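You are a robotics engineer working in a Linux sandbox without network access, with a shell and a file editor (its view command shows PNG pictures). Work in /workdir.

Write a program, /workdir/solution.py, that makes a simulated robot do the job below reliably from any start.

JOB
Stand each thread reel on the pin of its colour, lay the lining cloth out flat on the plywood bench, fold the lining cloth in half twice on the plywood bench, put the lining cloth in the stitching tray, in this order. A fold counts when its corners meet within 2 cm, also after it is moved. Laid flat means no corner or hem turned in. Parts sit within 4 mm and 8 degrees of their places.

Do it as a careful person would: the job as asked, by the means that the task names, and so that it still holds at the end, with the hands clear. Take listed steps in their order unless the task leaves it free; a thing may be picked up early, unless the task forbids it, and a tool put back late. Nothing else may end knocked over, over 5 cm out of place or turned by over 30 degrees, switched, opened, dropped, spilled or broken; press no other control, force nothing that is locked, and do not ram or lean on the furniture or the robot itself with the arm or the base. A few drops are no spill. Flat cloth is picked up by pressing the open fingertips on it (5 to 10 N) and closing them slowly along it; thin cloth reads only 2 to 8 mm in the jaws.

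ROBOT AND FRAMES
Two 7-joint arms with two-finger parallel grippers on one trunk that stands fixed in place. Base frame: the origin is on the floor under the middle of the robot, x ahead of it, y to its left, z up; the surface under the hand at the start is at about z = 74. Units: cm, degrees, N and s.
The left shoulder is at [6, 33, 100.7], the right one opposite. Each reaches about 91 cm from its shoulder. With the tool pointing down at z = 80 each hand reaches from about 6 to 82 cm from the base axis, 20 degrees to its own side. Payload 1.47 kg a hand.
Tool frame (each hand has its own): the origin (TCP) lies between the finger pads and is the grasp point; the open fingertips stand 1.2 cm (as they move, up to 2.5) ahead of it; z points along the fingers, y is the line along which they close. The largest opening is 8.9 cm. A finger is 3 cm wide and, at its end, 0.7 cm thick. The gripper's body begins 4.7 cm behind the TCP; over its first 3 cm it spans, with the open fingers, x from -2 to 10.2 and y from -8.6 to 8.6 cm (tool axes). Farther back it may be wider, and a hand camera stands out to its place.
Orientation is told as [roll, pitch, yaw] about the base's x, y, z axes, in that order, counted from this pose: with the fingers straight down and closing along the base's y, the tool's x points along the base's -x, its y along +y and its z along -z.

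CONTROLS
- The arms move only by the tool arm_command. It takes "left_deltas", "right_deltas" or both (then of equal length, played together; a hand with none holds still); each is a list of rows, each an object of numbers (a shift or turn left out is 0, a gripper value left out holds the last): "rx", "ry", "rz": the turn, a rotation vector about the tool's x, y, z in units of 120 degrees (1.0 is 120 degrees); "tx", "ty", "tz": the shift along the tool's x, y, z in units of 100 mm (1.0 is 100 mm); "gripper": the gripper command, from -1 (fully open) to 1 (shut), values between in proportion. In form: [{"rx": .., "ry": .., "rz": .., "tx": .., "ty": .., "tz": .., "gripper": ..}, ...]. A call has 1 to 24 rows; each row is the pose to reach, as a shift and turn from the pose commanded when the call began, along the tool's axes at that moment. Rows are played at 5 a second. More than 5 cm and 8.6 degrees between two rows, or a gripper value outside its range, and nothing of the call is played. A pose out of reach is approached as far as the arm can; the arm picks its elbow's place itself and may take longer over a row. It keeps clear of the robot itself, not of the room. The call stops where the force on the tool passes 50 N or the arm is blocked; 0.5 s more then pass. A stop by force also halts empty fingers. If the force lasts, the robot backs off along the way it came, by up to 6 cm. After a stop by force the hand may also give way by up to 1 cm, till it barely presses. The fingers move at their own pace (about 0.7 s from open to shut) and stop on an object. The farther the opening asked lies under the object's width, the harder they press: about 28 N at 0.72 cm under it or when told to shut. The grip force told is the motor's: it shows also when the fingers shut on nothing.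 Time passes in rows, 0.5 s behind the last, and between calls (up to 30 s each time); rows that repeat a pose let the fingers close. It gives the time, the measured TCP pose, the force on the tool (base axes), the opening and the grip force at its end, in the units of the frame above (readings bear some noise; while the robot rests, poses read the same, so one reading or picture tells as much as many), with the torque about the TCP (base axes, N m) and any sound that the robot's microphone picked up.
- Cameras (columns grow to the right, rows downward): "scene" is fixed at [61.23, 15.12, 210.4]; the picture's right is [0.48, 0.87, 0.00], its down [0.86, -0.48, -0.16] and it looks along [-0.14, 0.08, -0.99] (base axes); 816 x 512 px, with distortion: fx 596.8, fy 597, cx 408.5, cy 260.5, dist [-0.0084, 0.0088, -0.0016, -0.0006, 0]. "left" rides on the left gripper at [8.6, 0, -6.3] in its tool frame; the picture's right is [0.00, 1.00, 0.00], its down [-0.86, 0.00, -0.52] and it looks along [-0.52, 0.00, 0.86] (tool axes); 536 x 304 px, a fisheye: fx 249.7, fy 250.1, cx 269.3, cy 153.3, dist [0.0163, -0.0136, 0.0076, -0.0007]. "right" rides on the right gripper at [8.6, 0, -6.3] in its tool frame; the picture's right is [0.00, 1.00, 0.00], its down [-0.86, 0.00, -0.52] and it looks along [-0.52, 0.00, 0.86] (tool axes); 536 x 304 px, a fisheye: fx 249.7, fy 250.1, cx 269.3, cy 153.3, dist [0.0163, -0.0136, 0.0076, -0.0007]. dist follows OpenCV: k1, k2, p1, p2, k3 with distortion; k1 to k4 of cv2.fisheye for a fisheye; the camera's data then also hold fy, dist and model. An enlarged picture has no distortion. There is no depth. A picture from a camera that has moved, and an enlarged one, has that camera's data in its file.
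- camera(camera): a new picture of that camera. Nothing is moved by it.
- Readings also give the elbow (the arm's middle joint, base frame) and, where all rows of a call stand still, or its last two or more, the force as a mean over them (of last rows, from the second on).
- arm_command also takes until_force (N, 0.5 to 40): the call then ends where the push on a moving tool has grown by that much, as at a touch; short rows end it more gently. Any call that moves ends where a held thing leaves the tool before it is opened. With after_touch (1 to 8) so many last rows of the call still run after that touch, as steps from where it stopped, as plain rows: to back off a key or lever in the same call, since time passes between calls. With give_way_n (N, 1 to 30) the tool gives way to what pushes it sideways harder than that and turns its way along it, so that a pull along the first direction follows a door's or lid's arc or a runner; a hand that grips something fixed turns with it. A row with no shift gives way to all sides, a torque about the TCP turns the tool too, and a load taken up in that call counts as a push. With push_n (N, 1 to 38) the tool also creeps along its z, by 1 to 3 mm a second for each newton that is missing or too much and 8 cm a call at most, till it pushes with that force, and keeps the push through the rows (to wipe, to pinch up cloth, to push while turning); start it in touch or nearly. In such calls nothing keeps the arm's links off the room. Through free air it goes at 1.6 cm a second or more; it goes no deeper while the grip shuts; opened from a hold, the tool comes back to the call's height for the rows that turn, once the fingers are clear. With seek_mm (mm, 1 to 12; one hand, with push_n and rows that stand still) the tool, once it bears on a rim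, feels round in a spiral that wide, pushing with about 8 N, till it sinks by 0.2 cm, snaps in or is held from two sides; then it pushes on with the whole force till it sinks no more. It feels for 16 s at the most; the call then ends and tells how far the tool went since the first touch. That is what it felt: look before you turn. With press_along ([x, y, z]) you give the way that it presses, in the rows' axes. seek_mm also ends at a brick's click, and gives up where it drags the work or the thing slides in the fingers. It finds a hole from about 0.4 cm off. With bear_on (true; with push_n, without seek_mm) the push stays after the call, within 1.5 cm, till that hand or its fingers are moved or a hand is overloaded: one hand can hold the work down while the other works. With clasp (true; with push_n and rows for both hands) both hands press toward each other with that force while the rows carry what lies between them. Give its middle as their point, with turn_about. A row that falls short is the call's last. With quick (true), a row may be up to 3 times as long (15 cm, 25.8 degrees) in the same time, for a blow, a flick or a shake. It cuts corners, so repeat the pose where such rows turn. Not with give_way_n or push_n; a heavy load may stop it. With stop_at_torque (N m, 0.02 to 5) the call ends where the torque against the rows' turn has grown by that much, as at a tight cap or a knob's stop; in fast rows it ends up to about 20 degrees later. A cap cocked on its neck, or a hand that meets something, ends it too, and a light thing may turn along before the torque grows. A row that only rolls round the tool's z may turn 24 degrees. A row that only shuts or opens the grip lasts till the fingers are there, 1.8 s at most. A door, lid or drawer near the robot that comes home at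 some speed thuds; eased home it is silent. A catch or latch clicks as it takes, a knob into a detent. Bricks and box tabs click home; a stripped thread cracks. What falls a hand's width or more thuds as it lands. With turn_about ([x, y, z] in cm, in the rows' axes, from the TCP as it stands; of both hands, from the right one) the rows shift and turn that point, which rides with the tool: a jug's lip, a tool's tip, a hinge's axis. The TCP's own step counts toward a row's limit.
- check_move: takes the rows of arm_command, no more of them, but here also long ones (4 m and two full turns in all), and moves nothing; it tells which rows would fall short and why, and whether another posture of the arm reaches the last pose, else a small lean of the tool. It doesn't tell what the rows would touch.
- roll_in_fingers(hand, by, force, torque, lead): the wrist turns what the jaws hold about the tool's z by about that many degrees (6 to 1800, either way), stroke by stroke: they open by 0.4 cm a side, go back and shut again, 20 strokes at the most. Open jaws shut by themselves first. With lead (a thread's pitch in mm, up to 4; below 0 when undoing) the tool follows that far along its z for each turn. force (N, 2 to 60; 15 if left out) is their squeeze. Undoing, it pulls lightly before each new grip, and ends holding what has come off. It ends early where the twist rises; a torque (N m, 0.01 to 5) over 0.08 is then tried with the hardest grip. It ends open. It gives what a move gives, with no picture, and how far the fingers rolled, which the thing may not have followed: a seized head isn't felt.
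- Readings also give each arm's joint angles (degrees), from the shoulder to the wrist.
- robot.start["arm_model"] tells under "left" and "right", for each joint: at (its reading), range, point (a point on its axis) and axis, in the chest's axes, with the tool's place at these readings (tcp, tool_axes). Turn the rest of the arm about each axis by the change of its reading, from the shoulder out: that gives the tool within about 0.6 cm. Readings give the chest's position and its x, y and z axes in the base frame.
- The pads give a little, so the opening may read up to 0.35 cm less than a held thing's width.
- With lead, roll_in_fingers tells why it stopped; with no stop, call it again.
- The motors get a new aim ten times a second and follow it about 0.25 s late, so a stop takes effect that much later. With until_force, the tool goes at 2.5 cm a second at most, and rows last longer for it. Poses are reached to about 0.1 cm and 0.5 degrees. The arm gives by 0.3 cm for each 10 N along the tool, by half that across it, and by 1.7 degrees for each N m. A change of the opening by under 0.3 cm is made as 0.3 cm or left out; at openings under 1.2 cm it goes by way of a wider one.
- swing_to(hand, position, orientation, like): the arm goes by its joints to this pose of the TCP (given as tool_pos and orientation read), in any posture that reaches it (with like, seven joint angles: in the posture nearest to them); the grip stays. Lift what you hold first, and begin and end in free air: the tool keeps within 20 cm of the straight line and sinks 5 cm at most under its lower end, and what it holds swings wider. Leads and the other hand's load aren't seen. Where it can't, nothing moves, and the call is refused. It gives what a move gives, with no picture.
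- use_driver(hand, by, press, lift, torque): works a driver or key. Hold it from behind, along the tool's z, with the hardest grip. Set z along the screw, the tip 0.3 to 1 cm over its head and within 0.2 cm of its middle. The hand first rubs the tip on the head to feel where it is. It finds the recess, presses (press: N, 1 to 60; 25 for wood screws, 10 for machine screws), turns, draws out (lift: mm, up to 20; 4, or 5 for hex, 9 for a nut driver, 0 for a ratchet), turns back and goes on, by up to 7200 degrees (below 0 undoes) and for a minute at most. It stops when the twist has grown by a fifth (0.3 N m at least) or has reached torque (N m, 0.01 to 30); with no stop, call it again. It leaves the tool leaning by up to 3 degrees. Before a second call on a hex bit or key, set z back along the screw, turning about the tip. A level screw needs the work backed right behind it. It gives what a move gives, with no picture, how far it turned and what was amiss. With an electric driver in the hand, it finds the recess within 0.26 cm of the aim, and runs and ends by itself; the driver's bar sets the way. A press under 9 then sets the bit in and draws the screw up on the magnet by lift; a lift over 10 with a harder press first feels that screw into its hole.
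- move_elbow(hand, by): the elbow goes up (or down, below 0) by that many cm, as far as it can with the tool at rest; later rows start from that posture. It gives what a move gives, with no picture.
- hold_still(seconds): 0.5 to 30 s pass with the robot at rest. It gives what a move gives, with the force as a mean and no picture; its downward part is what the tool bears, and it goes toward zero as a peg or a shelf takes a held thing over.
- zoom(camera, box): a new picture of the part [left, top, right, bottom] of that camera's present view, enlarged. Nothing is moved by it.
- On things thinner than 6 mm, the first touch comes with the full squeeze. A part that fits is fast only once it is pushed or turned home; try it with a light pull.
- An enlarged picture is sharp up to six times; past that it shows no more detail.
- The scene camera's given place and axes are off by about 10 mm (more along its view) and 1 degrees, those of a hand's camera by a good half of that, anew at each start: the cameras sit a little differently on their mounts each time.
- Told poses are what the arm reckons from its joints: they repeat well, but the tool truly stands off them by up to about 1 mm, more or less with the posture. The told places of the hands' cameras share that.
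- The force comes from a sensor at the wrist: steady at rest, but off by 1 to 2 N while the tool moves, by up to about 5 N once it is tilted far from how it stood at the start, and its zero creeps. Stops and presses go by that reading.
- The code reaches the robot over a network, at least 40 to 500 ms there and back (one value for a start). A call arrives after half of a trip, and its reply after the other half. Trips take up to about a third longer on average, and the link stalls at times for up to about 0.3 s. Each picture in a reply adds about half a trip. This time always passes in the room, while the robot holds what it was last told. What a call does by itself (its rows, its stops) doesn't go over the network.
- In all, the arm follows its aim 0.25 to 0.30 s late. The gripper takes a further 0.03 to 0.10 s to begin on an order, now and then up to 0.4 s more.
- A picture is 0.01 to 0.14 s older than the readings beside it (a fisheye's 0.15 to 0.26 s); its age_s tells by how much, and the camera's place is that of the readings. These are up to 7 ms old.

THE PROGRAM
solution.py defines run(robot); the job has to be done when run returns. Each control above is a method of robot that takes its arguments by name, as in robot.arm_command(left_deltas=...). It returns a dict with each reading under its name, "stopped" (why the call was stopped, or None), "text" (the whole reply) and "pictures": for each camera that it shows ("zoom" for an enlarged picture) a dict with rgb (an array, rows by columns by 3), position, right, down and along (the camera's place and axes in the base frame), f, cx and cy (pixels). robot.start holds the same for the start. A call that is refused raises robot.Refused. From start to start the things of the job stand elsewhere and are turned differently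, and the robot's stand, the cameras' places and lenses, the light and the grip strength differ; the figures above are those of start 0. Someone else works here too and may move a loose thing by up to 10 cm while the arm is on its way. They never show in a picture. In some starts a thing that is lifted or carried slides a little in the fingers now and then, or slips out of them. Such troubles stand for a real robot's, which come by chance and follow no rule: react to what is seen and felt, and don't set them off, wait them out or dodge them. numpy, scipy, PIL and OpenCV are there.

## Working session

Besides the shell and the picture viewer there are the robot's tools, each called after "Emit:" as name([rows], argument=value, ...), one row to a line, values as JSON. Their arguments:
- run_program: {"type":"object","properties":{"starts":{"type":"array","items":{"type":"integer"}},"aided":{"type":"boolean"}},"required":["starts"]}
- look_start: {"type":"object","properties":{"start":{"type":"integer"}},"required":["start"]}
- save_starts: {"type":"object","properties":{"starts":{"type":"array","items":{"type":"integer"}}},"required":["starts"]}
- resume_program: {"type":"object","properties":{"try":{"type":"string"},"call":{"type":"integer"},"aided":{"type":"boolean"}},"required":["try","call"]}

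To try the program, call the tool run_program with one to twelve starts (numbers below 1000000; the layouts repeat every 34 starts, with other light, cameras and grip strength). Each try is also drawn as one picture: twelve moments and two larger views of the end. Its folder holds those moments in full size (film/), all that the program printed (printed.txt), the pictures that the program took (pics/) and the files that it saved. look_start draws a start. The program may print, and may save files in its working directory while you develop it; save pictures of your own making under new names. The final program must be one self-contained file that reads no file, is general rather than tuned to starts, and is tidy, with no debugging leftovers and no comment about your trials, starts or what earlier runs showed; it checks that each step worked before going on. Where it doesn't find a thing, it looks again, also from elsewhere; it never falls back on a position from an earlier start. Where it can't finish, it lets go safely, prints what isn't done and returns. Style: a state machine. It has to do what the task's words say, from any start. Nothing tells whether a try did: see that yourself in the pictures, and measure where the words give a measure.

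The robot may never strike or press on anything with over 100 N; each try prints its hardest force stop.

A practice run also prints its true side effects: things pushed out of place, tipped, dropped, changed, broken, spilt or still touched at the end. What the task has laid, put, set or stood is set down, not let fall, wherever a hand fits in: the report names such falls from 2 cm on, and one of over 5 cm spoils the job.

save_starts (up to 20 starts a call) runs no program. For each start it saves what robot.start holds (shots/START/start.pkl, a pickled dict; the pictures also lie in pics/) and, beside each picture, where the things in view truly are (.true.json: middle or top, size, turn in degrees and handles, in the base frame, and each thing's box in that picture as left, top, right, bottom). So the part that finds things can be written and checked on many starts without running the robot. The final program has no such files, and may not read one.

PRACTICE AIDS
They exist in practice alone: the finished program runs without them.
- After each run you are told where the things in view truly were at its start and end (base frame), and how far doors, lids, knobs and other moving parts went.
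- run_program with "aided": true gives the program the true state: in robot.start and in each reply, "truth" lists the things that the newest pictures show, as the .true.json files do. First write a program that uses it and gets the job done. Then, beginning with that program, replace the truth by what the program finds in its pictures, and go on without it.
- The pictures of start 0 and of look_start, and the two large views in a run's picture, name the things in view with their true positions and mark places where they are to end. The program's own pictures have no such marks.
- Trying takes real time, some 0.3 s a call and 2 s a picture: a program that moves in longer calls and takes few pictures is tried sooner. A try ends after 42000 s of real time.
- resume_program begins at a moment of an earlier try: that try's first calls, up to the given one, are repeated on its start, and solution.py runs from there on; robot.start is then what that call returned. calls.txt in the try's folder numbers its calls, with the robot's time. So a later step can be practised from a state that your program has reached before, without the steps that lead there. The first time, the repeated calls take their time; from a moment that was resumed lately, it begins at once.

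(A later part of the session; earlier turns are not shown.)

```bash
cd /workdir; ls; wc -l src/*.py; cat dev/dry12.py; cat exp/x12.py; cat exp/quick.py; cat exp/dbg.py
```

```text
__pycache__
build.sh
dev
exp
joints.jsonl
log.txt
old
pics
runs
shots
solution.py
src
start0
tmp
    72 src/a_head.py
   224 src/b_arm.py
   283 src/c_body.py
   143 src/d_view.py
   232 src/e_find.py
   118 src/e_outline.py
   250 src/f_world.py
   384 src/g_reels.py
   662 src/h_cloth.py
    59 src/z_main.py
  2427 total
"""folds, push and tray on the kinematic mock"""
from why import *
def rect(c,yaw,w,d): return G['Frame'](np.array(c),yaw).place([(0,-w/2),(d,-w/2),(d,w/2),(0,w/2)])
if __name__=='__main__':
  for n in map(int,sys.argv[1:]):
    m,j,p,C0=dry_job(n,.3); C=C0[:,:2]; out=[n,f'{p.corner[0]:.0f}']; t0=time.process_time(); stretchy(j); T=[0]
    if os.environ.get('WIDE'): C=rect(j.places_to_lay(43)[0].centre,j.places_to_lay(43)[0].yaw,43,37.1)
    def lap(): t=time.process_time(); d=t-max(T[0],t0); T[0]=t; return f'({d:.0f}s)'
    tk=j.take; taken=[]; j.take=lambda r:(taken.append(r),tk(r))[1]
    sl=j.slide; j.slide=lambda r:(taken.append(r),sl(r))[1]
    hr=j.hang_routes; H=[]; j.hang_routes=lambda *a:(H.append(a),hr(*a))[1]
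    def info(): r=taken[-1][0]; return f'{r.hand[0]} l{length(r.note[1].lean):.0f} room{r.room:.1f}'
    try:
        j.cloth=outline(C); park(p); ap=j.approach; A=[]; j.approach=lambda r:(A.append(r),ap(r))[1]; j.pat_corners(); out.append('pat'+''.join(r[0].hand[0] for r in A)+lap()); park(p)
        if j.fold_once()!=j.look_at_cloth: raise G['Setback']('NOFOLD')
        _,fr,half,draped=H[-1]; S=fr.place(G['rectangle'](-half,half))
        out.append(f'f1{"D" if draped else ""} n{len(H)} {fr.centre.round()}/{fr.yaw:.0f} free{p.bare(fr.place(G["filling"](-half,half))).min():.0f}'+lap())
        for first in (0,1):
          try:
            j.cloth=outline(S); park(p); j.tries['pinches']=first; j.tries['pushes']=0
            if j.fold_again()!=j.look_at_cloth: raise G['Setback']('NOF2')
            s=fr.local(taken[-1][0].note[0].spot)[0]; out.append(f'f2 {s:.0f} '+info())
            C=fr.place(G['rectangle']((-half[0],-half[1]),(0,half[1])) if s>0 else G['rectangle']((0,-half[1]),half))
            j.cloth=outline(C); park(p); n0=len(taken); j.square_up(); out.append('sq'+(f'{taken[-1][0].note[0].opening:.0f}' if len(taken)>n0 else 'NONE')); C=C+2*j.toward_fold; j.cloth=outline(C); park(p)
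            while (nx:=j.push_to_edge())==j.look_at_cloth:
                r=taken[-1][0]; d=(r.keys[2].pos-r.keys[1].pos)[:2]; d=d-(2.0 if abs(d[1])>abs(d[0]) else 2.4)*G['unit'](d); C=C+d; out.append(f'p{d.round()}o{r.note[0].opening:.0f}')
                j.cloth=outline(C); park(p)
            if nx!=j.put_in_tray: raise G['Setback'](f'NOPUSH {C.mean(0).round()}')
            j.put_in_tray()
            r=taken[-1][0]; out.append('D '+info()+f' top{max(k.tips[2] for k in r.keys[2:-1]):.0f} sw{r.keys[-1].heading-r.keys[1].heading:.0f}'+lap())
          except G['Setback'] as e: out.append(repr(e)); j.holding={}
    except G['Setback'] as e: out.append(repr(e))
    print(*out,sep=' | ',flush=True)

LIMIT[:]=[2600,3000]
_look=Job.look_at_cloth
def _look2(self):
    n=_look(self); log('  MISFIT',*[f'{self.misfit(k):.2f}' for k in range(3)],f'bare {self.place.bare(self.cloth.rim).min():.1f}')
    if n is None: log('DONE'); raise _Watchdog()
    return n
_look2.__name__='look_at_cloth'
Job.look_at_cloth=_look2
P['gates']=(1.0,1.4,1.5,2.0)
MOST_SECONDS=9000

# practice only: stand the loose reels aside instead of pinning them
def _choose(self):
    p=self.place
    for c in COLOURS:
        if self.tries[c]<8 and (c not in p.standing or p.standing[c][1]<p.board.centre[1]-5):
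            self.colour=c; self.tries[c]+=1
            if c not in p.standing: return self.find_reel
            for tilt in GRIP_TILTS:
                if not self.reel_route('left',p.standing[c],tilt,REEL_OPENING): continue
                for x in (52,58,46,64,40):
                    s=at([x,p.board.centre[1]+10],79.6)
                    if min(length(s[:2]-t[:2]) for t in p.standing.values())>5 and self.reel_route('left',s,tilt,REEL_OPENING):
                        self.hand,self.tilt,self.spot='left',tilt,s; return self.take_reel
            return self.choose_reel
    return self.begin_cloth
_choose.__name__='choose_reel'
Job.choose_reel=_choose


import time as _time, json as _json, traceback as _tb
np.set_printoptions(precision=2,suppress=True,linewidth=200)
_t0=_time.time()
_log=open('log.txt','w')
_n=[0]
LIMIT=[3300,900]
class _Watchdog(BaseException): pass
_states=[0]; _cloth=[0]
def log(*a,**k): print(*a,file=_log,flush=True,**k)
def truth(b,name): return [t for t in b.readings.get('truth',[]) if t['name']==name]
def cloth_truth(b):
    c=truth(b,'lining cloth')
    return c[0] if c else None
_jl=open('joints.jsonl','w')
_call=Body.call
def _logged(self,control,**a):
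    if _time.time()-_t0>LIMIT[0] or _n[0]>LIMIT[1]:
        log('WATCHDOG'); raise _Watchdog()
    _n[0]+=1; before={h:self.joints(h) for h in HANDS}
    try: r=_call(self,control,**a)
    except self.robot.Refused as e:
        log(f'  #{_n[0]} REFUSED',e); raise
    _jl.write(_json.dumps({'n':_n[0],'control':control,'args':a,**{k:v for k,v in r.items() if k not in('pictures',)}})+'\n'); _jl.flush()
    if control in('camera','zoom'):
        log(f"  #{_n[0]} {control} {a['camera']}")
        for p in r['pictures'].values(): p['n']=_n[0]
        return r
    s=f"  #{_n[0]} [{r.get('time_s',0):.1f}s real {_time.time()-_t0:.0f} cpu {_time.process_time():.0f}] {control[:5]} { {k:v for k,v in a.items() if isinstance(v,(int,float))} or ''}"
    for h in HANDS:
        if h+'_deltas' in a or a.get('hand')==h:
            p=self.pose(h); s+=f" {h[0].upper()} {p.pos} h{p.heading:.0f} l{np.round(p.lean)} w{self.opening(h)} F{self.force(h)} T{np.round(np.array(r[h+'_wrist_torque'])@p.axes,2)}"
            if 'like' in a: s+=f" dq {np.abs(self.joints(h)-before[h]).max():.0f} off {np.abs(self.joints(h)-a['like']).max():.1f}"
    log(s)
    ex=[l for l in r['text'].split('\n') if not l.startswith(('left_','right_','chest','time_s','left joints','right joints','taken','stops so far','hardest'))]
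    if ex: log('       ',' '.join(ex)[:260])
    c=cloth_truth(self)
    if c and _cloth[0] and control=='arm_command': log('      C',' '.join(','.join(map(str,p)) for p in c['own_corners']),c['lies_open'],c['top_z'])
    return r
Body.call=_logged
_enter=Job.enter
def _entered(self,state):
    _states[0]+=1
    if _states[0]>600 or _time.time()-_t0>LIMIT[0]:
        log('WATCHDOG'); raise _Watchdog()
    log('STATE',state.__name__,*([self.colour,self.hand,self.tilt,self.spot] if 'reel' in state.__name__ else []))
    try: nxt=_enter(self,state)
    except (Setback,self.body.robot.Refused) as e:
        log('SETBACK',e); raise
    except Exception:
        log('CRASH',_tb.format_exc()); raise
    if state.__name__=='begin_cloth': _cloth[0]=1
    if state.__name__=='look_at_cloth':
        o=self.cloth; c=cloth_truth(self.body)
        log(f'  LOOK #{_n[0]} area {o.area:.0f} sides {o.sides} uneven {o.unevenness:.1f} folds {self.cloth_steps-1 if self.cloth_steps else None} stuck {self.tries["stuck"]}',c and (c['lies_open'],c['own_corners']))
    if state.__name__ in('survey','begin_cloth'):
        p=self.place
        for c in p.cameras.values(): log('CAM',c.name,c.error)
        log('PLACE',p.corner,p.tray,p.board,p.standing)
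        _json.dump({'cams':{c.name:[c.error.tolist(),c.wood.tolist()] for c in p.cameras.values()},'corner':p.corner.tolist(),'tray':[*p.tray.centre,p.tray.yaw],'board':p.board and [*p.board.centre,p.board.yaw]},open('calib.json','w'))
    if state.__name__=='find_reel': log('  LYING',self.lying,self.place.standing.get(self.colour))
    if self.body.readings.get('truth') and 'reel' in state.__name__ and state.__name__ not in('choose_reel','plan_reel'):
        log('  TRUTH',[(*t['centre'],t['tilt']) for t in truth(self.body,'thread reel')])
    return nxt
Job.enter=_entered
_pinch=Job.pinch
def _pinched(self,grips):
    _pinch(self,grips)
    for h,(p,t) in grips.items(): log(f'  PINCH {h} spot {p.spot} in {bearing(p.sweep):.0f} ridge {not p.anchored} open {p.opening} F {p.force} h{t.heading:.0f} lean {np.round(t.lean)} -> w {self.body.opening(h)}')
Job.pinch=_pinched
_trail=Job.trail_down
def _trailed(self,routes,speed):
    r=routes[0]; d=r.keys[-3].tips-r.keys[-7].tips
    log(f'  TRAIL hands {len(routes)} dir {bearing(d):.0f} run {length(d[:2]):.0f}',*[f'{r.hand} {r.keys[-3].tips} h{r.keys[-3].heading:.0f} l{np.round(r.keys[-3].lean)}' for r in routes])
    _trail(self,routes,speed)
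Job.trail_down=_trailed
_run=run
def run(robot):
    try: _run(robot)
    except _Watchdog: print('WATCHDOG')
```

```bash
cd /workdir; sed -n 1,420p src/h_cloth.py
```

```text
# ---------------------------------------------------------------- states: the cloth

PINCH_OPENING, CORNER_INSET, FINGER_THICKNESS = 5.5, 2.0, 0.7
SCOOP_DEPTH, SCOOP_CANT, OVERHANG = 4.0, 20.0, 1.3
ARM_GIVE = 0.04  # cm for each newton
TOUCH = 15.0  # N, ends a move that meets something unforeseen
TWO_LAYERS = 0.33  # the least opening of fingers that hold a ridge of two layers
FOUR_LAYERS = (0.24, 0.75)  # the opening of fingers that hold four layers by their faces
CLOTH_AREA = CLOTH_SIDES[0] * CLOTH_SIDES[1]
PATS = ((3.6, 3.6), (1.3, 4.2), (4.2, 1.3), (2.4, 2.4), (1.3, 1.3))  # from the two hems of a corner
HANDY_PLACE = (40.0, 0.0)  # where both hands work best side by side
P = dict(drags=(4.0, 5.0), stagger=0.5, depth=4.0, height=2.5, slack=0.8, gates=(0.9, 1.3, 1.3, 2.0),
         odepth=4.4, oforce=20.0, ostep=0.17, oshort=0.5, give=0.3, hold=1.2, pressed=1.4, ease=0.4, leans=(15.0, 0.0, -20.0), flips=(0.0, 180.0, -180.0))


@dataclass(frozen=True)
class Pinch:
    """Both fingers pressed on the cloth, to meet at a spot. They move evenly, or one is the anchor
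    on the spot, higher by a step, while the other sweeps toward it."""
    spot: np.ndarray
    sweep: np.ndarray
    opening: float
    force: float = 10.0
    anchored: bool = False
    step: float = 0.0
    most_tilt: float = 42.0

    def pose(self, turn, opening, z):
        cant = math.degrees(math.asin(self.step / (max(opening, 2.0) + 2 * FINGER_THICKNESS)))
        return turn.leaning(cant * self.sweep).touching(at(self.spot - self.anchored * opening / 2 * self.sweep, z), opening)

    def closing(self, turn, z):
        """The poses and openings by which the fingers shut at a height and ease off."""
        openings = (self.opening, *np.linspace(self.opening, 0.5, round(3.0 + 1.4 * self.opening)))
        steps = [(opening, z) for opening in openings] + [(0.0, BENCH_Z + 0.2)] * 4
        return [(self.pose(turn, *step), step[0]) for step in steps]


class Scoop(Pinch):
    """The pinch for a side that overhangs the bench. The anchor holds it down; the other finger
    begins below it and turns it up, so that the pads take all its layers by their faces."""

    def pose(self, turn, opening, z, cant=SCOOP_CANT):
        pose = turn.leaning(cant * self.sweep)
        x, y, ahead = pose.axes.T
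        anchor = at(self.spot, BENCH_Z + 1.5 * abs(x[2])) + (z - BENCH_Z) * ahead / ahead[2]
        return pose.to(anchor - opening / 2 * y * np.sign(y[:2] @ self.sweep) - tip_ahead(opening) * ahead)

    def closing(self, turn, z):
        touch = self.opening - 1.1
        marks = [(self.opening, z, SCOOP_CANT), (touch, z, SCOOP_CANT), (touch, z, 0.0), (P["pressed"], z, 0.0)]
        steps = [(self.pose(turn, *step), step[0]) for a, b in zip(marks, marks[1:]) for step in np.linspace(a, b, 5)]
        eased = self.pose(turn, P["pressed"], BENCH_Z + P["ease"], 0.0)
        return steps + [(eased, opening) for opening in (P["pressed"], 2.2, 2.2, 1.6, 1.0, 0.4, 0.0, 0.0, 0.0)]


def side_of(corners, k):
    """The middle of a side of a figure, and the way inward from it."""
    return side_middles(corners)[k], across(unit(corners[k - 3] - corners[k]))


def near_side(corners):
    """The same for the side that faces the robot, and the figure's size across it."""
    middles = side_middles(corners)
    k = int(np.argmin(middles[:, 0]))
    return *side_of(corners, k), length(middles[k - 2] - middles[k])


def side_middles(corners):
    return (corners + np.roll(corners, -1, 0)) / 2


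def rectangle(low, high):
    return np.array([low, (high[0], low[1]), high, (low[0], high[1])], float)


def filling(low, high):
    """Points all over a rectangle."""
    return np.stack(np.meshgrid(*np.linspace(low, high, 15).T), -1).reshape(-1, 2)


def trail(hang, first, last):
    """Runs and heights by which a hanging cloth is begun to be laid down: it is dragged when its
    hem first touches, so that this trails, and again at last."""
    touch = hang + first + last
    return [(touch + 1.5, hang + 1.5), (touch - 1.5, hang - 1.5), (touch - 1.5 - first, hang - 3.5)]


def drape(hang, edge):
    """The same for a cloth that is let down beyond the bench's edge and drawn up over it."""
    return [(edge + 2.5, hang + 2.0), (edge + 2.5, hang - 5.5), (edge - 0.45 * hang, 0.58 * hang)]


def distinct(frames, costs, count):
    """The numbers of the cheapest frames that differ from each other."""
    best = []
    for k in np.argsort(costs)[:600]:
        if len(best) < count and all(length(frames[k].centre - frames[b].centre) + abs(frames[k].yaw - frames[b].yaw) / 4 > 3.2 for b in best):
            best.append(k)
    return best


def legs(routes, first, last=None):
    """The key poses of routes, as legs for all their hands."""
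    return [{route.hand: route.keys[k] for route in routes} for k in range(len(routes[0].keys))[first:last]]


def sliding(shift):
    """The way on from a pinch for open fingers that slide along the bench."""
    def onward(hand, pinch, turn):
        end = pinch.pose(turn, pinch.opening, BENCH_Z).shifted(shift)
        yield 0.0, [end, end.at_height(TRAVEL_Z)]

    return onward


def patting(pats):
    """The same for fingers that touch down at several spots."""
    def onward(hand, _, turn):
        poses = [pat.pose(turn, 0.0, BENCH_Z) for pat in pats]
        yield 0.0, [*poses, poses[-1].at_height(TRAVEL_Z)]

    return onward


def cheapest(plans):
    return min(filter(None, plans), key=total_price, default=[])


class ClothStates:
    """The states that lay the cloth out, fold it and put it in the tray."""

    def begin_cloth(self):
        self.place.heap = []
        self.fallback = self.recover_cloth
        return self.look_at_cloth

    def look_at_cloth(self):
        """Tells from the cloth's outline how far the job has come, and so what is next."""
        self.cloth = self.place.cloth_outline()
        if self.overhangs():
            return self.draw_back
        if self.touch_up and self.misfit(self.folds) < 2.0:
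            state, self.touch_up = self.touch_up, None
            return state
        stored = self.folds == 2 and self.place.in_tray(self.cloth.rim)
        folds = min(range(self.folds + 1), key=self.misfit)
        on_bench = folds or self.place.bare(self.cloth.rim).min() > -0.5 - self.tries["stuck"]
        if not on_bench or self.misfit(folds) > P["gates"][folds + stored]:
            return self.lift_cloth
        self.folds, self.cloth_steps, self.lifted_area = folds, folds + 1 + stored, 0.0
        return (self.fold_once, self.fold_again, self.push_to_edge, None)[folds + stored]

    def overhangs(self):
        """Whether the cloth lies spread, with a hem at the bench's front edge."""
        at_edge = (self.cloth.rim[:, 0] < self.place.corner[0] + 1.5).sum() * self.cloth.STEP
        self.tries["draws"] = self.tries["draws"] + 1 if at_edge > 8.0 and self.cloth.area > 0.7 * CLOTH_AREA else 0
        return 0 < self.tries["draws"] < 3

    def misfit(self, folds):
        """How far the outline is from that of a cloth that lies flat or is neatly folded so often."""
        shapes = [np.tile(np.divide(CLOTH_SIDES, parts), 2) for parts in itertools.product((1, 2), (1, 2)) if np.prod(parts) == 2 ** folds]
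        off = min(np.abs(np.roll(self.cloth.sides, k) - shape).max() for shape in shapes for k in (0, 1))
        return max(off, self.cloth.unevenness)

    # Taking hold of it and letting go.

    def cloth_routes(self, options, opening=PINCH_OPENING, **how):
        if not all(options.values()):
            return []
        if len(options) == 1:
            how["other"] = self.place.parking(OTHER[next(iter(options))]).postures
        return self.body.routes_together(options, opening, self.place.blocks(), **how)

    def pinch_options(self, hand, pinches, outboard, onward):
        """The ways to take one of some pinches and go on, best with the camera outboard; onward
        yields costs and further poses for the hand, a pinch and a turn of the tool."""
        grips = []
        tilts = [tilt for tilt in (0, 7, -7, 16, -16, 28, -28, 42, -42) if abs(tilt) <= pinches[0].most_tilt]
        for (rank, pinch), side, tilt in itertools.product(enumerate(pinches), (90, -90), tilts):
            heading = bearing(pinch.sweep) + side
            turn = self.body.arm[hand].unwound(Pose.tilted(at(pinch.spot, BENCH_Z), heading, tilt))
            grip = pinch.pose(turn, pinch.opening, BENCH_Z)
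            grips.append((abs(tilt) + 40 * rank + 10 * (way(heading) @ outboard < 0), [grip.at_height(TRAVEL_Z), grip], (pinch, turn)))
        clear = [route.keys for route in self.body.routes(hand, grips, pinches[0].opening, self.place.blocks()) if route.room > 0]
        grips = sorted((grip for grip in grips if any(grip[1] is keys for keys in clear)), key=lambda grip: grip[0])
        return [(cost + more, keys + poses, note) for cost, keys, note in grips[:9] for more, poses in onward(hand, *note)]

    def either_hand(self, pinch, onward):
        """The best route for one hand to take a pinch and go on."""
        return cheapest(self.cloth_routes({hand: self.pinch_options(hand, [pinch], way(0.0), onward)}, pinch.opening) for hand in HANDS)

    def press(self, grips, openings):
        """Puts the fingers down on the cloth. grips: for each hand a pinch and the turn of the
        tool. Returns the poses last aimed at, and the height to which each hand has to go for its force."""
        body = self.body

        def poses(heights):
            return {hand: pinch.pose(turn, openings[hand], heights[hand]) for hand, (pinch, turn) in grips.items()}

        if any(body.pose(hand).tips[2] > BENCH_Z + 3.0 for hand in grips):
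            body.move({**poses(dict.fromkeys(grips, BENCH_Z + 1.8)), "open": openings}, until_force=TOUCH)
        free, heights = {hand: body.force(hand)[2] for hand in grips}, dict.fromkeys(grips, BENCH_Z - 0.1)
        body.move(poses(heights), speed=4.0)
        for again in (True, False):
            aims, pushes = poses(heights), {hand: body.force(hand)[2] - free[hand] for hand in grips}
            heights = {hand: heights[hand] - ARM_GIVE * max(pinch.force - pushes[hand], -10.0) for hand, (pinch, _) in grips.items()}
            if not again or all(pushes[hand] > pinch.force / 2 for hand, (pinch, _) in grips.items()):
                return aims, heights
            body.check(body.play({hand: [(pose, None)] for hand, pose in poses(heights).items()}, aims))

    def pinch(self, grips):
        """Presses the open fingers on the cloth, shuts them along the bench and eases off."""
        aims, heights = self.press(grips, {hand: pinch.opening for hand, (pinch, _) in grips.items()})
        self.holding = {**self.holding, **grips}
        reply = self.body.play({hand: pinch.closing(turn, heights[hand]) for hand, (pinch, turn) in grips.items()}, aims)
        if reply["stopped"]:
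            self.body.move({hand: self.body.pose(hand).raised(0.4) for hand in grips}, {"open": dict.fromkeys(grips, 0.0), "wait": 0.8})
        self.note_holds()

    def note_holds(self):
        self.holding = {hand: grip for hand, grip in self.holding.items() if self.body.opening(hand) > 0.05}

    def approach(self, routes):
        """Goes to the beginning of routes and on down toward the cloth."""
        for hand in set(HANDS) - {route.hand for route in routes}:
            self.place.park(hand)
        for route in sorted(routes, key=lambda route: -route.keys[0].pos[0]):
            self.place.go(route)
        self.body.move({**{route.hand: route.keys[1].raised(7.0) for route in routes},
                        "open": {route.hand: route.note[0].opening for route in routes}})

    def take(self, routes):
        """Pinches the cloth at the beginning of routes. Returns whether all hands hold it."""
        self.approach(routes)
        self.pinch({route.hand: route.note for route in routes})
        return len(self.holding) == len(routes)

    def spread(self, grips):
        """Presses the shut fingers down and opens them along the bench, which draws flat what they held."""
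        aims, heights = self.press(grips, dict.fromkeys(grips, 0.0))
        tracks = {}
        for hand, (pinch, turn) in grips.items():
            z = heights[hand]
            steps = [(opening, z) for opening in (0.0, *np.linspace(1.3, pinch.opening, 9))]
            steps += [(pinch.opening, height) for height in (z, z + 1.0, *np.linspace(z + 4.0, TRAVEL_Z - 2.0, 4))]
            tracks[hand] = [(pinch.pose(turn, opening, height), opening) for opening, height in steps]
        self.holding = {}
        self.body.check(self.body.play(tracks, aims))

    def release(self, down, opened, opening):
        """Opens the fingers slowly on their way from one pose to another, and takes them up."""
        self.holding = {}
        self.body.check(self.body.play({hand: [(down[hand].blend(pose, t), opening * t) for t in (*np.linspace(0.3, 1.0, 5), 1.0, 1.0)]
                                        for hand, pose in opened.items()}))
        self.body.move({**{hand: pose.raised(5.0) for hand, pose in opened.items()}, "speed": 6.0},
                       {hand: pose.at_height(TRAVEL_Z) for hand, pose in opened.items()})

    def slide(self, routes):
        self.approach(routes)
        aims, heights = self.press({route.hand: route.note for route in routes}, {route.hand: route.note[0].opening for route in routes})
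        count = 2 + max(steps_needed(*route.keys[1:3], 1.2, 7.0) for route in routes)
        tracks = {route.hand: [(pose.raised(heights[route.hand] - BENCH_Z), None) for pose in between([route.keys[k] for k in (1, 1, 2, 2)], (1, count, 2))]
                  for route in routes}
        self.body.check(self.body.play(tracks, aims))
        self.body.move(*legs(routes, -1))

    def trailing(self, hand, goal, back, turn, runs, lean, opening):
        """The poses to lower a hanging cloth by runs and heights to a goal, so that it trails out behind, and to leave it."""
        *high, low, down = [at(goal + run * back, BENCH_Z + height) for run, height in runs]
        poses = [self.body.arm[hand].reaching(point, turn.heading, turn.lean) for point in high]
        turn = turn.leaning(lean * back)
        opened = turn.touching(down - at((opening / 2 - 0.75) * back, 0.0), opening)
        return poses + [turn.touching(low), turn.touching(down), opened, opened.at_height(TRAVEL_Z)]

    def trail_down(self, routes, speed):
        """Follows routes that end by trailing, till the fingers are down."""
        *hung, touch, drag, low, down, _, _ = legs(routes, 2)
        self.body.move(*hung, {"wait": 1.0}, speed=1.4 * speed)
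        self.body.move(touch, drag, low, speed=speed)
        self.body.move(down, until_force=TOUCH)

    # Laying it out.

    def places_to_lay(self, width, aheads=(3.0, 5.5, 8.0, 11.0, 14.0), yaws=range(-20, 21, 4)):
        """Frames for the cloth's near edge, some way ahead of the bench's, between tray and board; the best first."""
        place = self.place
        shape = filling((0.0, -width / 2), (CLOTH_SIDES[int(width < np.mean(CLOTH_SIDES))], width / 2))
        frames = [Frame(place.corner + [ahead, aside], yaw) for ahead in aheads for aside in np.arange(45.0, 95.0) for yaw in yaws]
        points = np.array([frame.place(shape) for frame in frames])
        free = place.bare(np.maximum(points, place.corner + [7.0 * (min(aheads) < 3.0), 0.0])).min(1)
        costs = (5 * np.maximum(3.0 - free, 0) - 0.3 * np.minimum(free, 7.0) + 0.3 * np.abs(points[..., 0].min(1) - 29.0)
                 + np.array([abs(frame.yaw) / 5 + abs(frame.centre[1]) / 10 for frame in frames]))
        return [frames[k] for k in distinct(frames, costs, 12)]

    def lift_routes(self, tips, hang, backward):
        """Routes on which hands sweep up tips of the cloth and hold it up between them over a place.
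        Unless it may be backward, the hem that they have swept up ends facing the robot."""
        points = {hand: tip.point for hand, tip in tips.items()}
        middle = self.cloth.rim.mean(0)
        chords = {hand: points.get(OTHER[hand], middle) - points[hand] for hand in tips}
        width = np.clip(length(chords["left"]) - 5.0, 17.0, 30.0) if len(tips) == 2 else 0.0
        options = {}
        for hand, tip in tips.items():
            toward = 1 if (tip.ways[0] - tip.ways[1]) @ chords[hand] > 0 else -1
            along = tip.ways[toward < 0]
            swing = wrap(-90 * SIDE[hand] - bearing(chords[hand])) + wrap(bearing(chords[hand]) - bearing(along))
            end = hang + [0.0, SIDE[hand] * width / 2]
            turned = width / 2 * unit(unit(-chords[hand]) + [0.0, SIDE[hand]])
            midway = (np.mean(list(points.values()), 0) + hang) / 2 + turned

            def onward(hand, pinch, turn, swing=swing * (width > 0), midway=midway, end=end):
                arm = self.body.arm[hand]
                for lean in (0.0, 25.0):
                    yield lean / 5, [turn.touching(at(pinch.spot, BENCH_Z + 9.0)),
                                     arm.reaching(at(midway, 102.0), turn.heading + swing / 2, lean * way(arm.outward(midway))),
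                                     arm.reaching(at(end, 122.0), turn.heading + swing, lean * way(arm.outward(end)))]

            inward = toward * across(along)
            if width and way(bearing(inward) + swing)[0] < 0 and not backward:
                return []
            pinches = [Pinch(tip.point + (CORNER_INSET + skew / 40) * along + P["depth"] * inward, way(skew) @ [inward, along], P["depth"] + 1.5, anchored=True)
                       for skew in (0.0, 40.0)]
            options[hand] = self.pinch_options(hand, pinches, -np.add(*tip.ways), onward)
        return self.cloth_routes(options)

    def lift_choices(self, spread):
        """Yields lists of ways to take the cloth, the best first: by two tips, or else by one. A cloth
        that is spread is best taken by another hem than last time."""
        cloth, stuck = self.cloth, self.tries["stuck"] % 4
        near, far = (2.0, 0.0) if self.laid_away else (1.0 * (cloth.area < 0.9 * CLOTH_AREA and not stuck), 2.0 * (stuck == 2))

        def worth(pair):
            side = unit(pair[0].point + pair[1].point - 2 * cloth.rim.mean(0))
            return cloth.worth(*pair) * (1.0 + spread * (0.6 + stuck) * (1.0 if abs(side[0]) < 0.7 else far if side[0] > 0 else near))

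        tips = [tip for tip in cloth.tips if tip.point[0] > self.place.corner[0] + 2.0] or cloth.tips
        pairs = sorted(((a, b) for a, b in itertools.combinations(tips, 2) if length(a.point - b.point) > 17), key=worth, reverse=True)
        for pair in pairs[:8] if spread else pairs[stuck // 2:8 * (stuck < 3)]:
            yield [dict(zip(HANDS, pair)), dict(zip(HANDS, pair[::-1]))]
        for tip in sorted(tips, key=lambda tip: -tip.quality):
            yield [{hand: tip} for hand in HANDS]

    def lift_cloth(self):
        """Takes the cloth by what look like the ends of an edge, holds it up and stretches it."""
        body, spread = self.body, self.cloth.area > 0.8 * CLOTH_AREA
        self.tries["stuck"] = 0 if self.cloth.area > 1.04 * self.lifted_area else self.tries["stuck"] + 1
        self.folds, self.cloth_steps, self.lifted_area = 0, 0, self.cloth.area
        self.tries["pinches"] = self.tries["pushes"] = 0
        hang = self.places_to_lay(CLOTH_SIDES[0])[0].place([24.0, 0.0])
        routes = next(filter(None, (cheapest(self.lift_routes(tips, hang, backward) for tips in ways)
                                    for ways in self.lift_choices(spread) for backward in (False, True))), None)
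        if not routes:
            raise Setback("no hand can take the lining cloth")
        if not self.take(routes):
            missed = {route.hand: route.note for route in routes if route.hand not in self.holding}
            body.move({hand: body.pose(hand).raised(4.0) for hand in missed})
            self.pinch({hand: (replace(pinch, spot=pinch.spot + 2.0 * unit(self.cloth.rim.mean(0) - pinch.spot)), turn)
                        for hand, (pinch, turn) in missed.items()})
        if len(self.holding) < (len(routes) if spread else 1):
            raise Setback("the lining cloth is not in the fingers")
        body.move(*legs(routes, 2))
        for route in routes:
            body.raise_elbow(route.hand)
        if len(self.holding) == 2:
            spare = (np.hypot(*CLOTH_SIDES) - 6.0 - length(routes[0].keys[-1].tips - routes[1].keys[-1].tips)) / 2
            body.attempt({route.hand: route.keys[-1].shifted([0.0, SIDE[route.hand] * spare]) for route in routes}, until_force=2.5)
        return self.lay_cloth

    def lay_options(self, frame, width, away, drags):
        """For each holding hand, the ways to trail the cloth out in a frame, away from the robot or
        toward it. Without drags it is draped over the bench's edge."""
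        hem = width + 2 * CORNER_INSET
        span = CLOTH_SIDES[int(hem < np.mean(CLOTH_SIDES))]
        back, hang = frame.axes[0] * (-1 if away else 1), span - 2.3 + 4.0 * (hem < 32.0)
        options = {}
        for hand in self.holding:
            arm, here = self.body.arm[hand], self.body.pose(hand)
            goal = frame.place([span - 3.0 if away else 3.0, SIDE[hand] * width / 2])
            options[hand] = []
            runs = trail(hang, *drags) if drags else drape(hang, (self.place.corner[0] - goal[0]) / back[0])
            runs += [(4.0, P["height"] + 1.5), (0.0, P["height"])]
            for lean, aside in itertools.product((0, 14, -14, 28, -28, 42, -42, 56), (0, 20, -20)):
                turn = Pose(here.pos, here.heading + frame.yaw, tuple(lean * way(arm.outward(goal)) + aside * frame.axes[1]))
                options[hand].append((abs(lean) + abs(aside), [here, here, *self.trailing(hand, goal, back, turn, runs, 0.0, 6.0)]))
        return options

    def lay_cloth(self):
        """Lowers the hanging cloth while drawing it along, so that the side that was up stays up. One
        of two hems hangs free over the bench's front edge, where it falls open. If no way is known,
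        the arms follow the plainest as well as they can."""
        body = self.body
        self.note_holds()
        if not self.holding:
            return self.recover_cloth
        for hand in set(HANDS) - set(self.holding):
            self.place.park(hand)
        held = length(body.pose("left").tips - body.pose("right").tips) - P["slack"] if len(self.holding) == 2 else 0.0
        hem = np.clip(held + 2 * CORNER_INSET, *CLOTH_SIDES)
        backward = sum(way(bearing(pinch.sweep) + body.pose(hand).heading - turn.heading)[0] for hand, (pinch, turn) in self.holding.items()) < 0
        frames = self.places_to_lay(hem)
        widths = sorted({min(held, side + 1.0 - 2 * CORNER_INSET) for side in CLOTH_SIDES}, reverse=True)
        ways = [(frame, widths[0], backward, None if backward else (6.0, 3.0)) for ahead in ((4.0, 6.0) if backward else (-2.0, -1.0, 0.0))
                if held > 29.0 and (backward or self.lifted_area > 0.6 * CLOTH_AREA) for frame in self.places_to_lay(hem, [ahead], (-4, 0, 4))[:2]]
        ways += [(frame, width, away, drags) for width in widths for away in (backward, not backward) for frame in frames[:6]
                 for drags in ((6.0, 3.0), (4.0, 0.0))]
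        routes = next(filter(None, (self.cloth_routes(self.lay_options(*how), onward=True) for how in ways)), None)
        if not routes:
            plainest = self.lay_options(frames[0], widths[-1], False, (4.0, 0.0))
            routes = [Route(hand, options[0][1], None, 0.0, 0.0) for hand, options in plainest.items()]
        self.laid_away = routes[0].keys[-3].tips[0] > routes[0].keys[-4].tips[0]
        self.trail_down(routes, 16.0)
        self.holding, self.touch_up = {}, self.pat_corners
        body.move({"open": {route.hand: 6.0 for route in routes}, "wait": 0.6})
        body.move(*legs(routes, -2))
        return self.look_at_cloth

    def draw_back(self):
```

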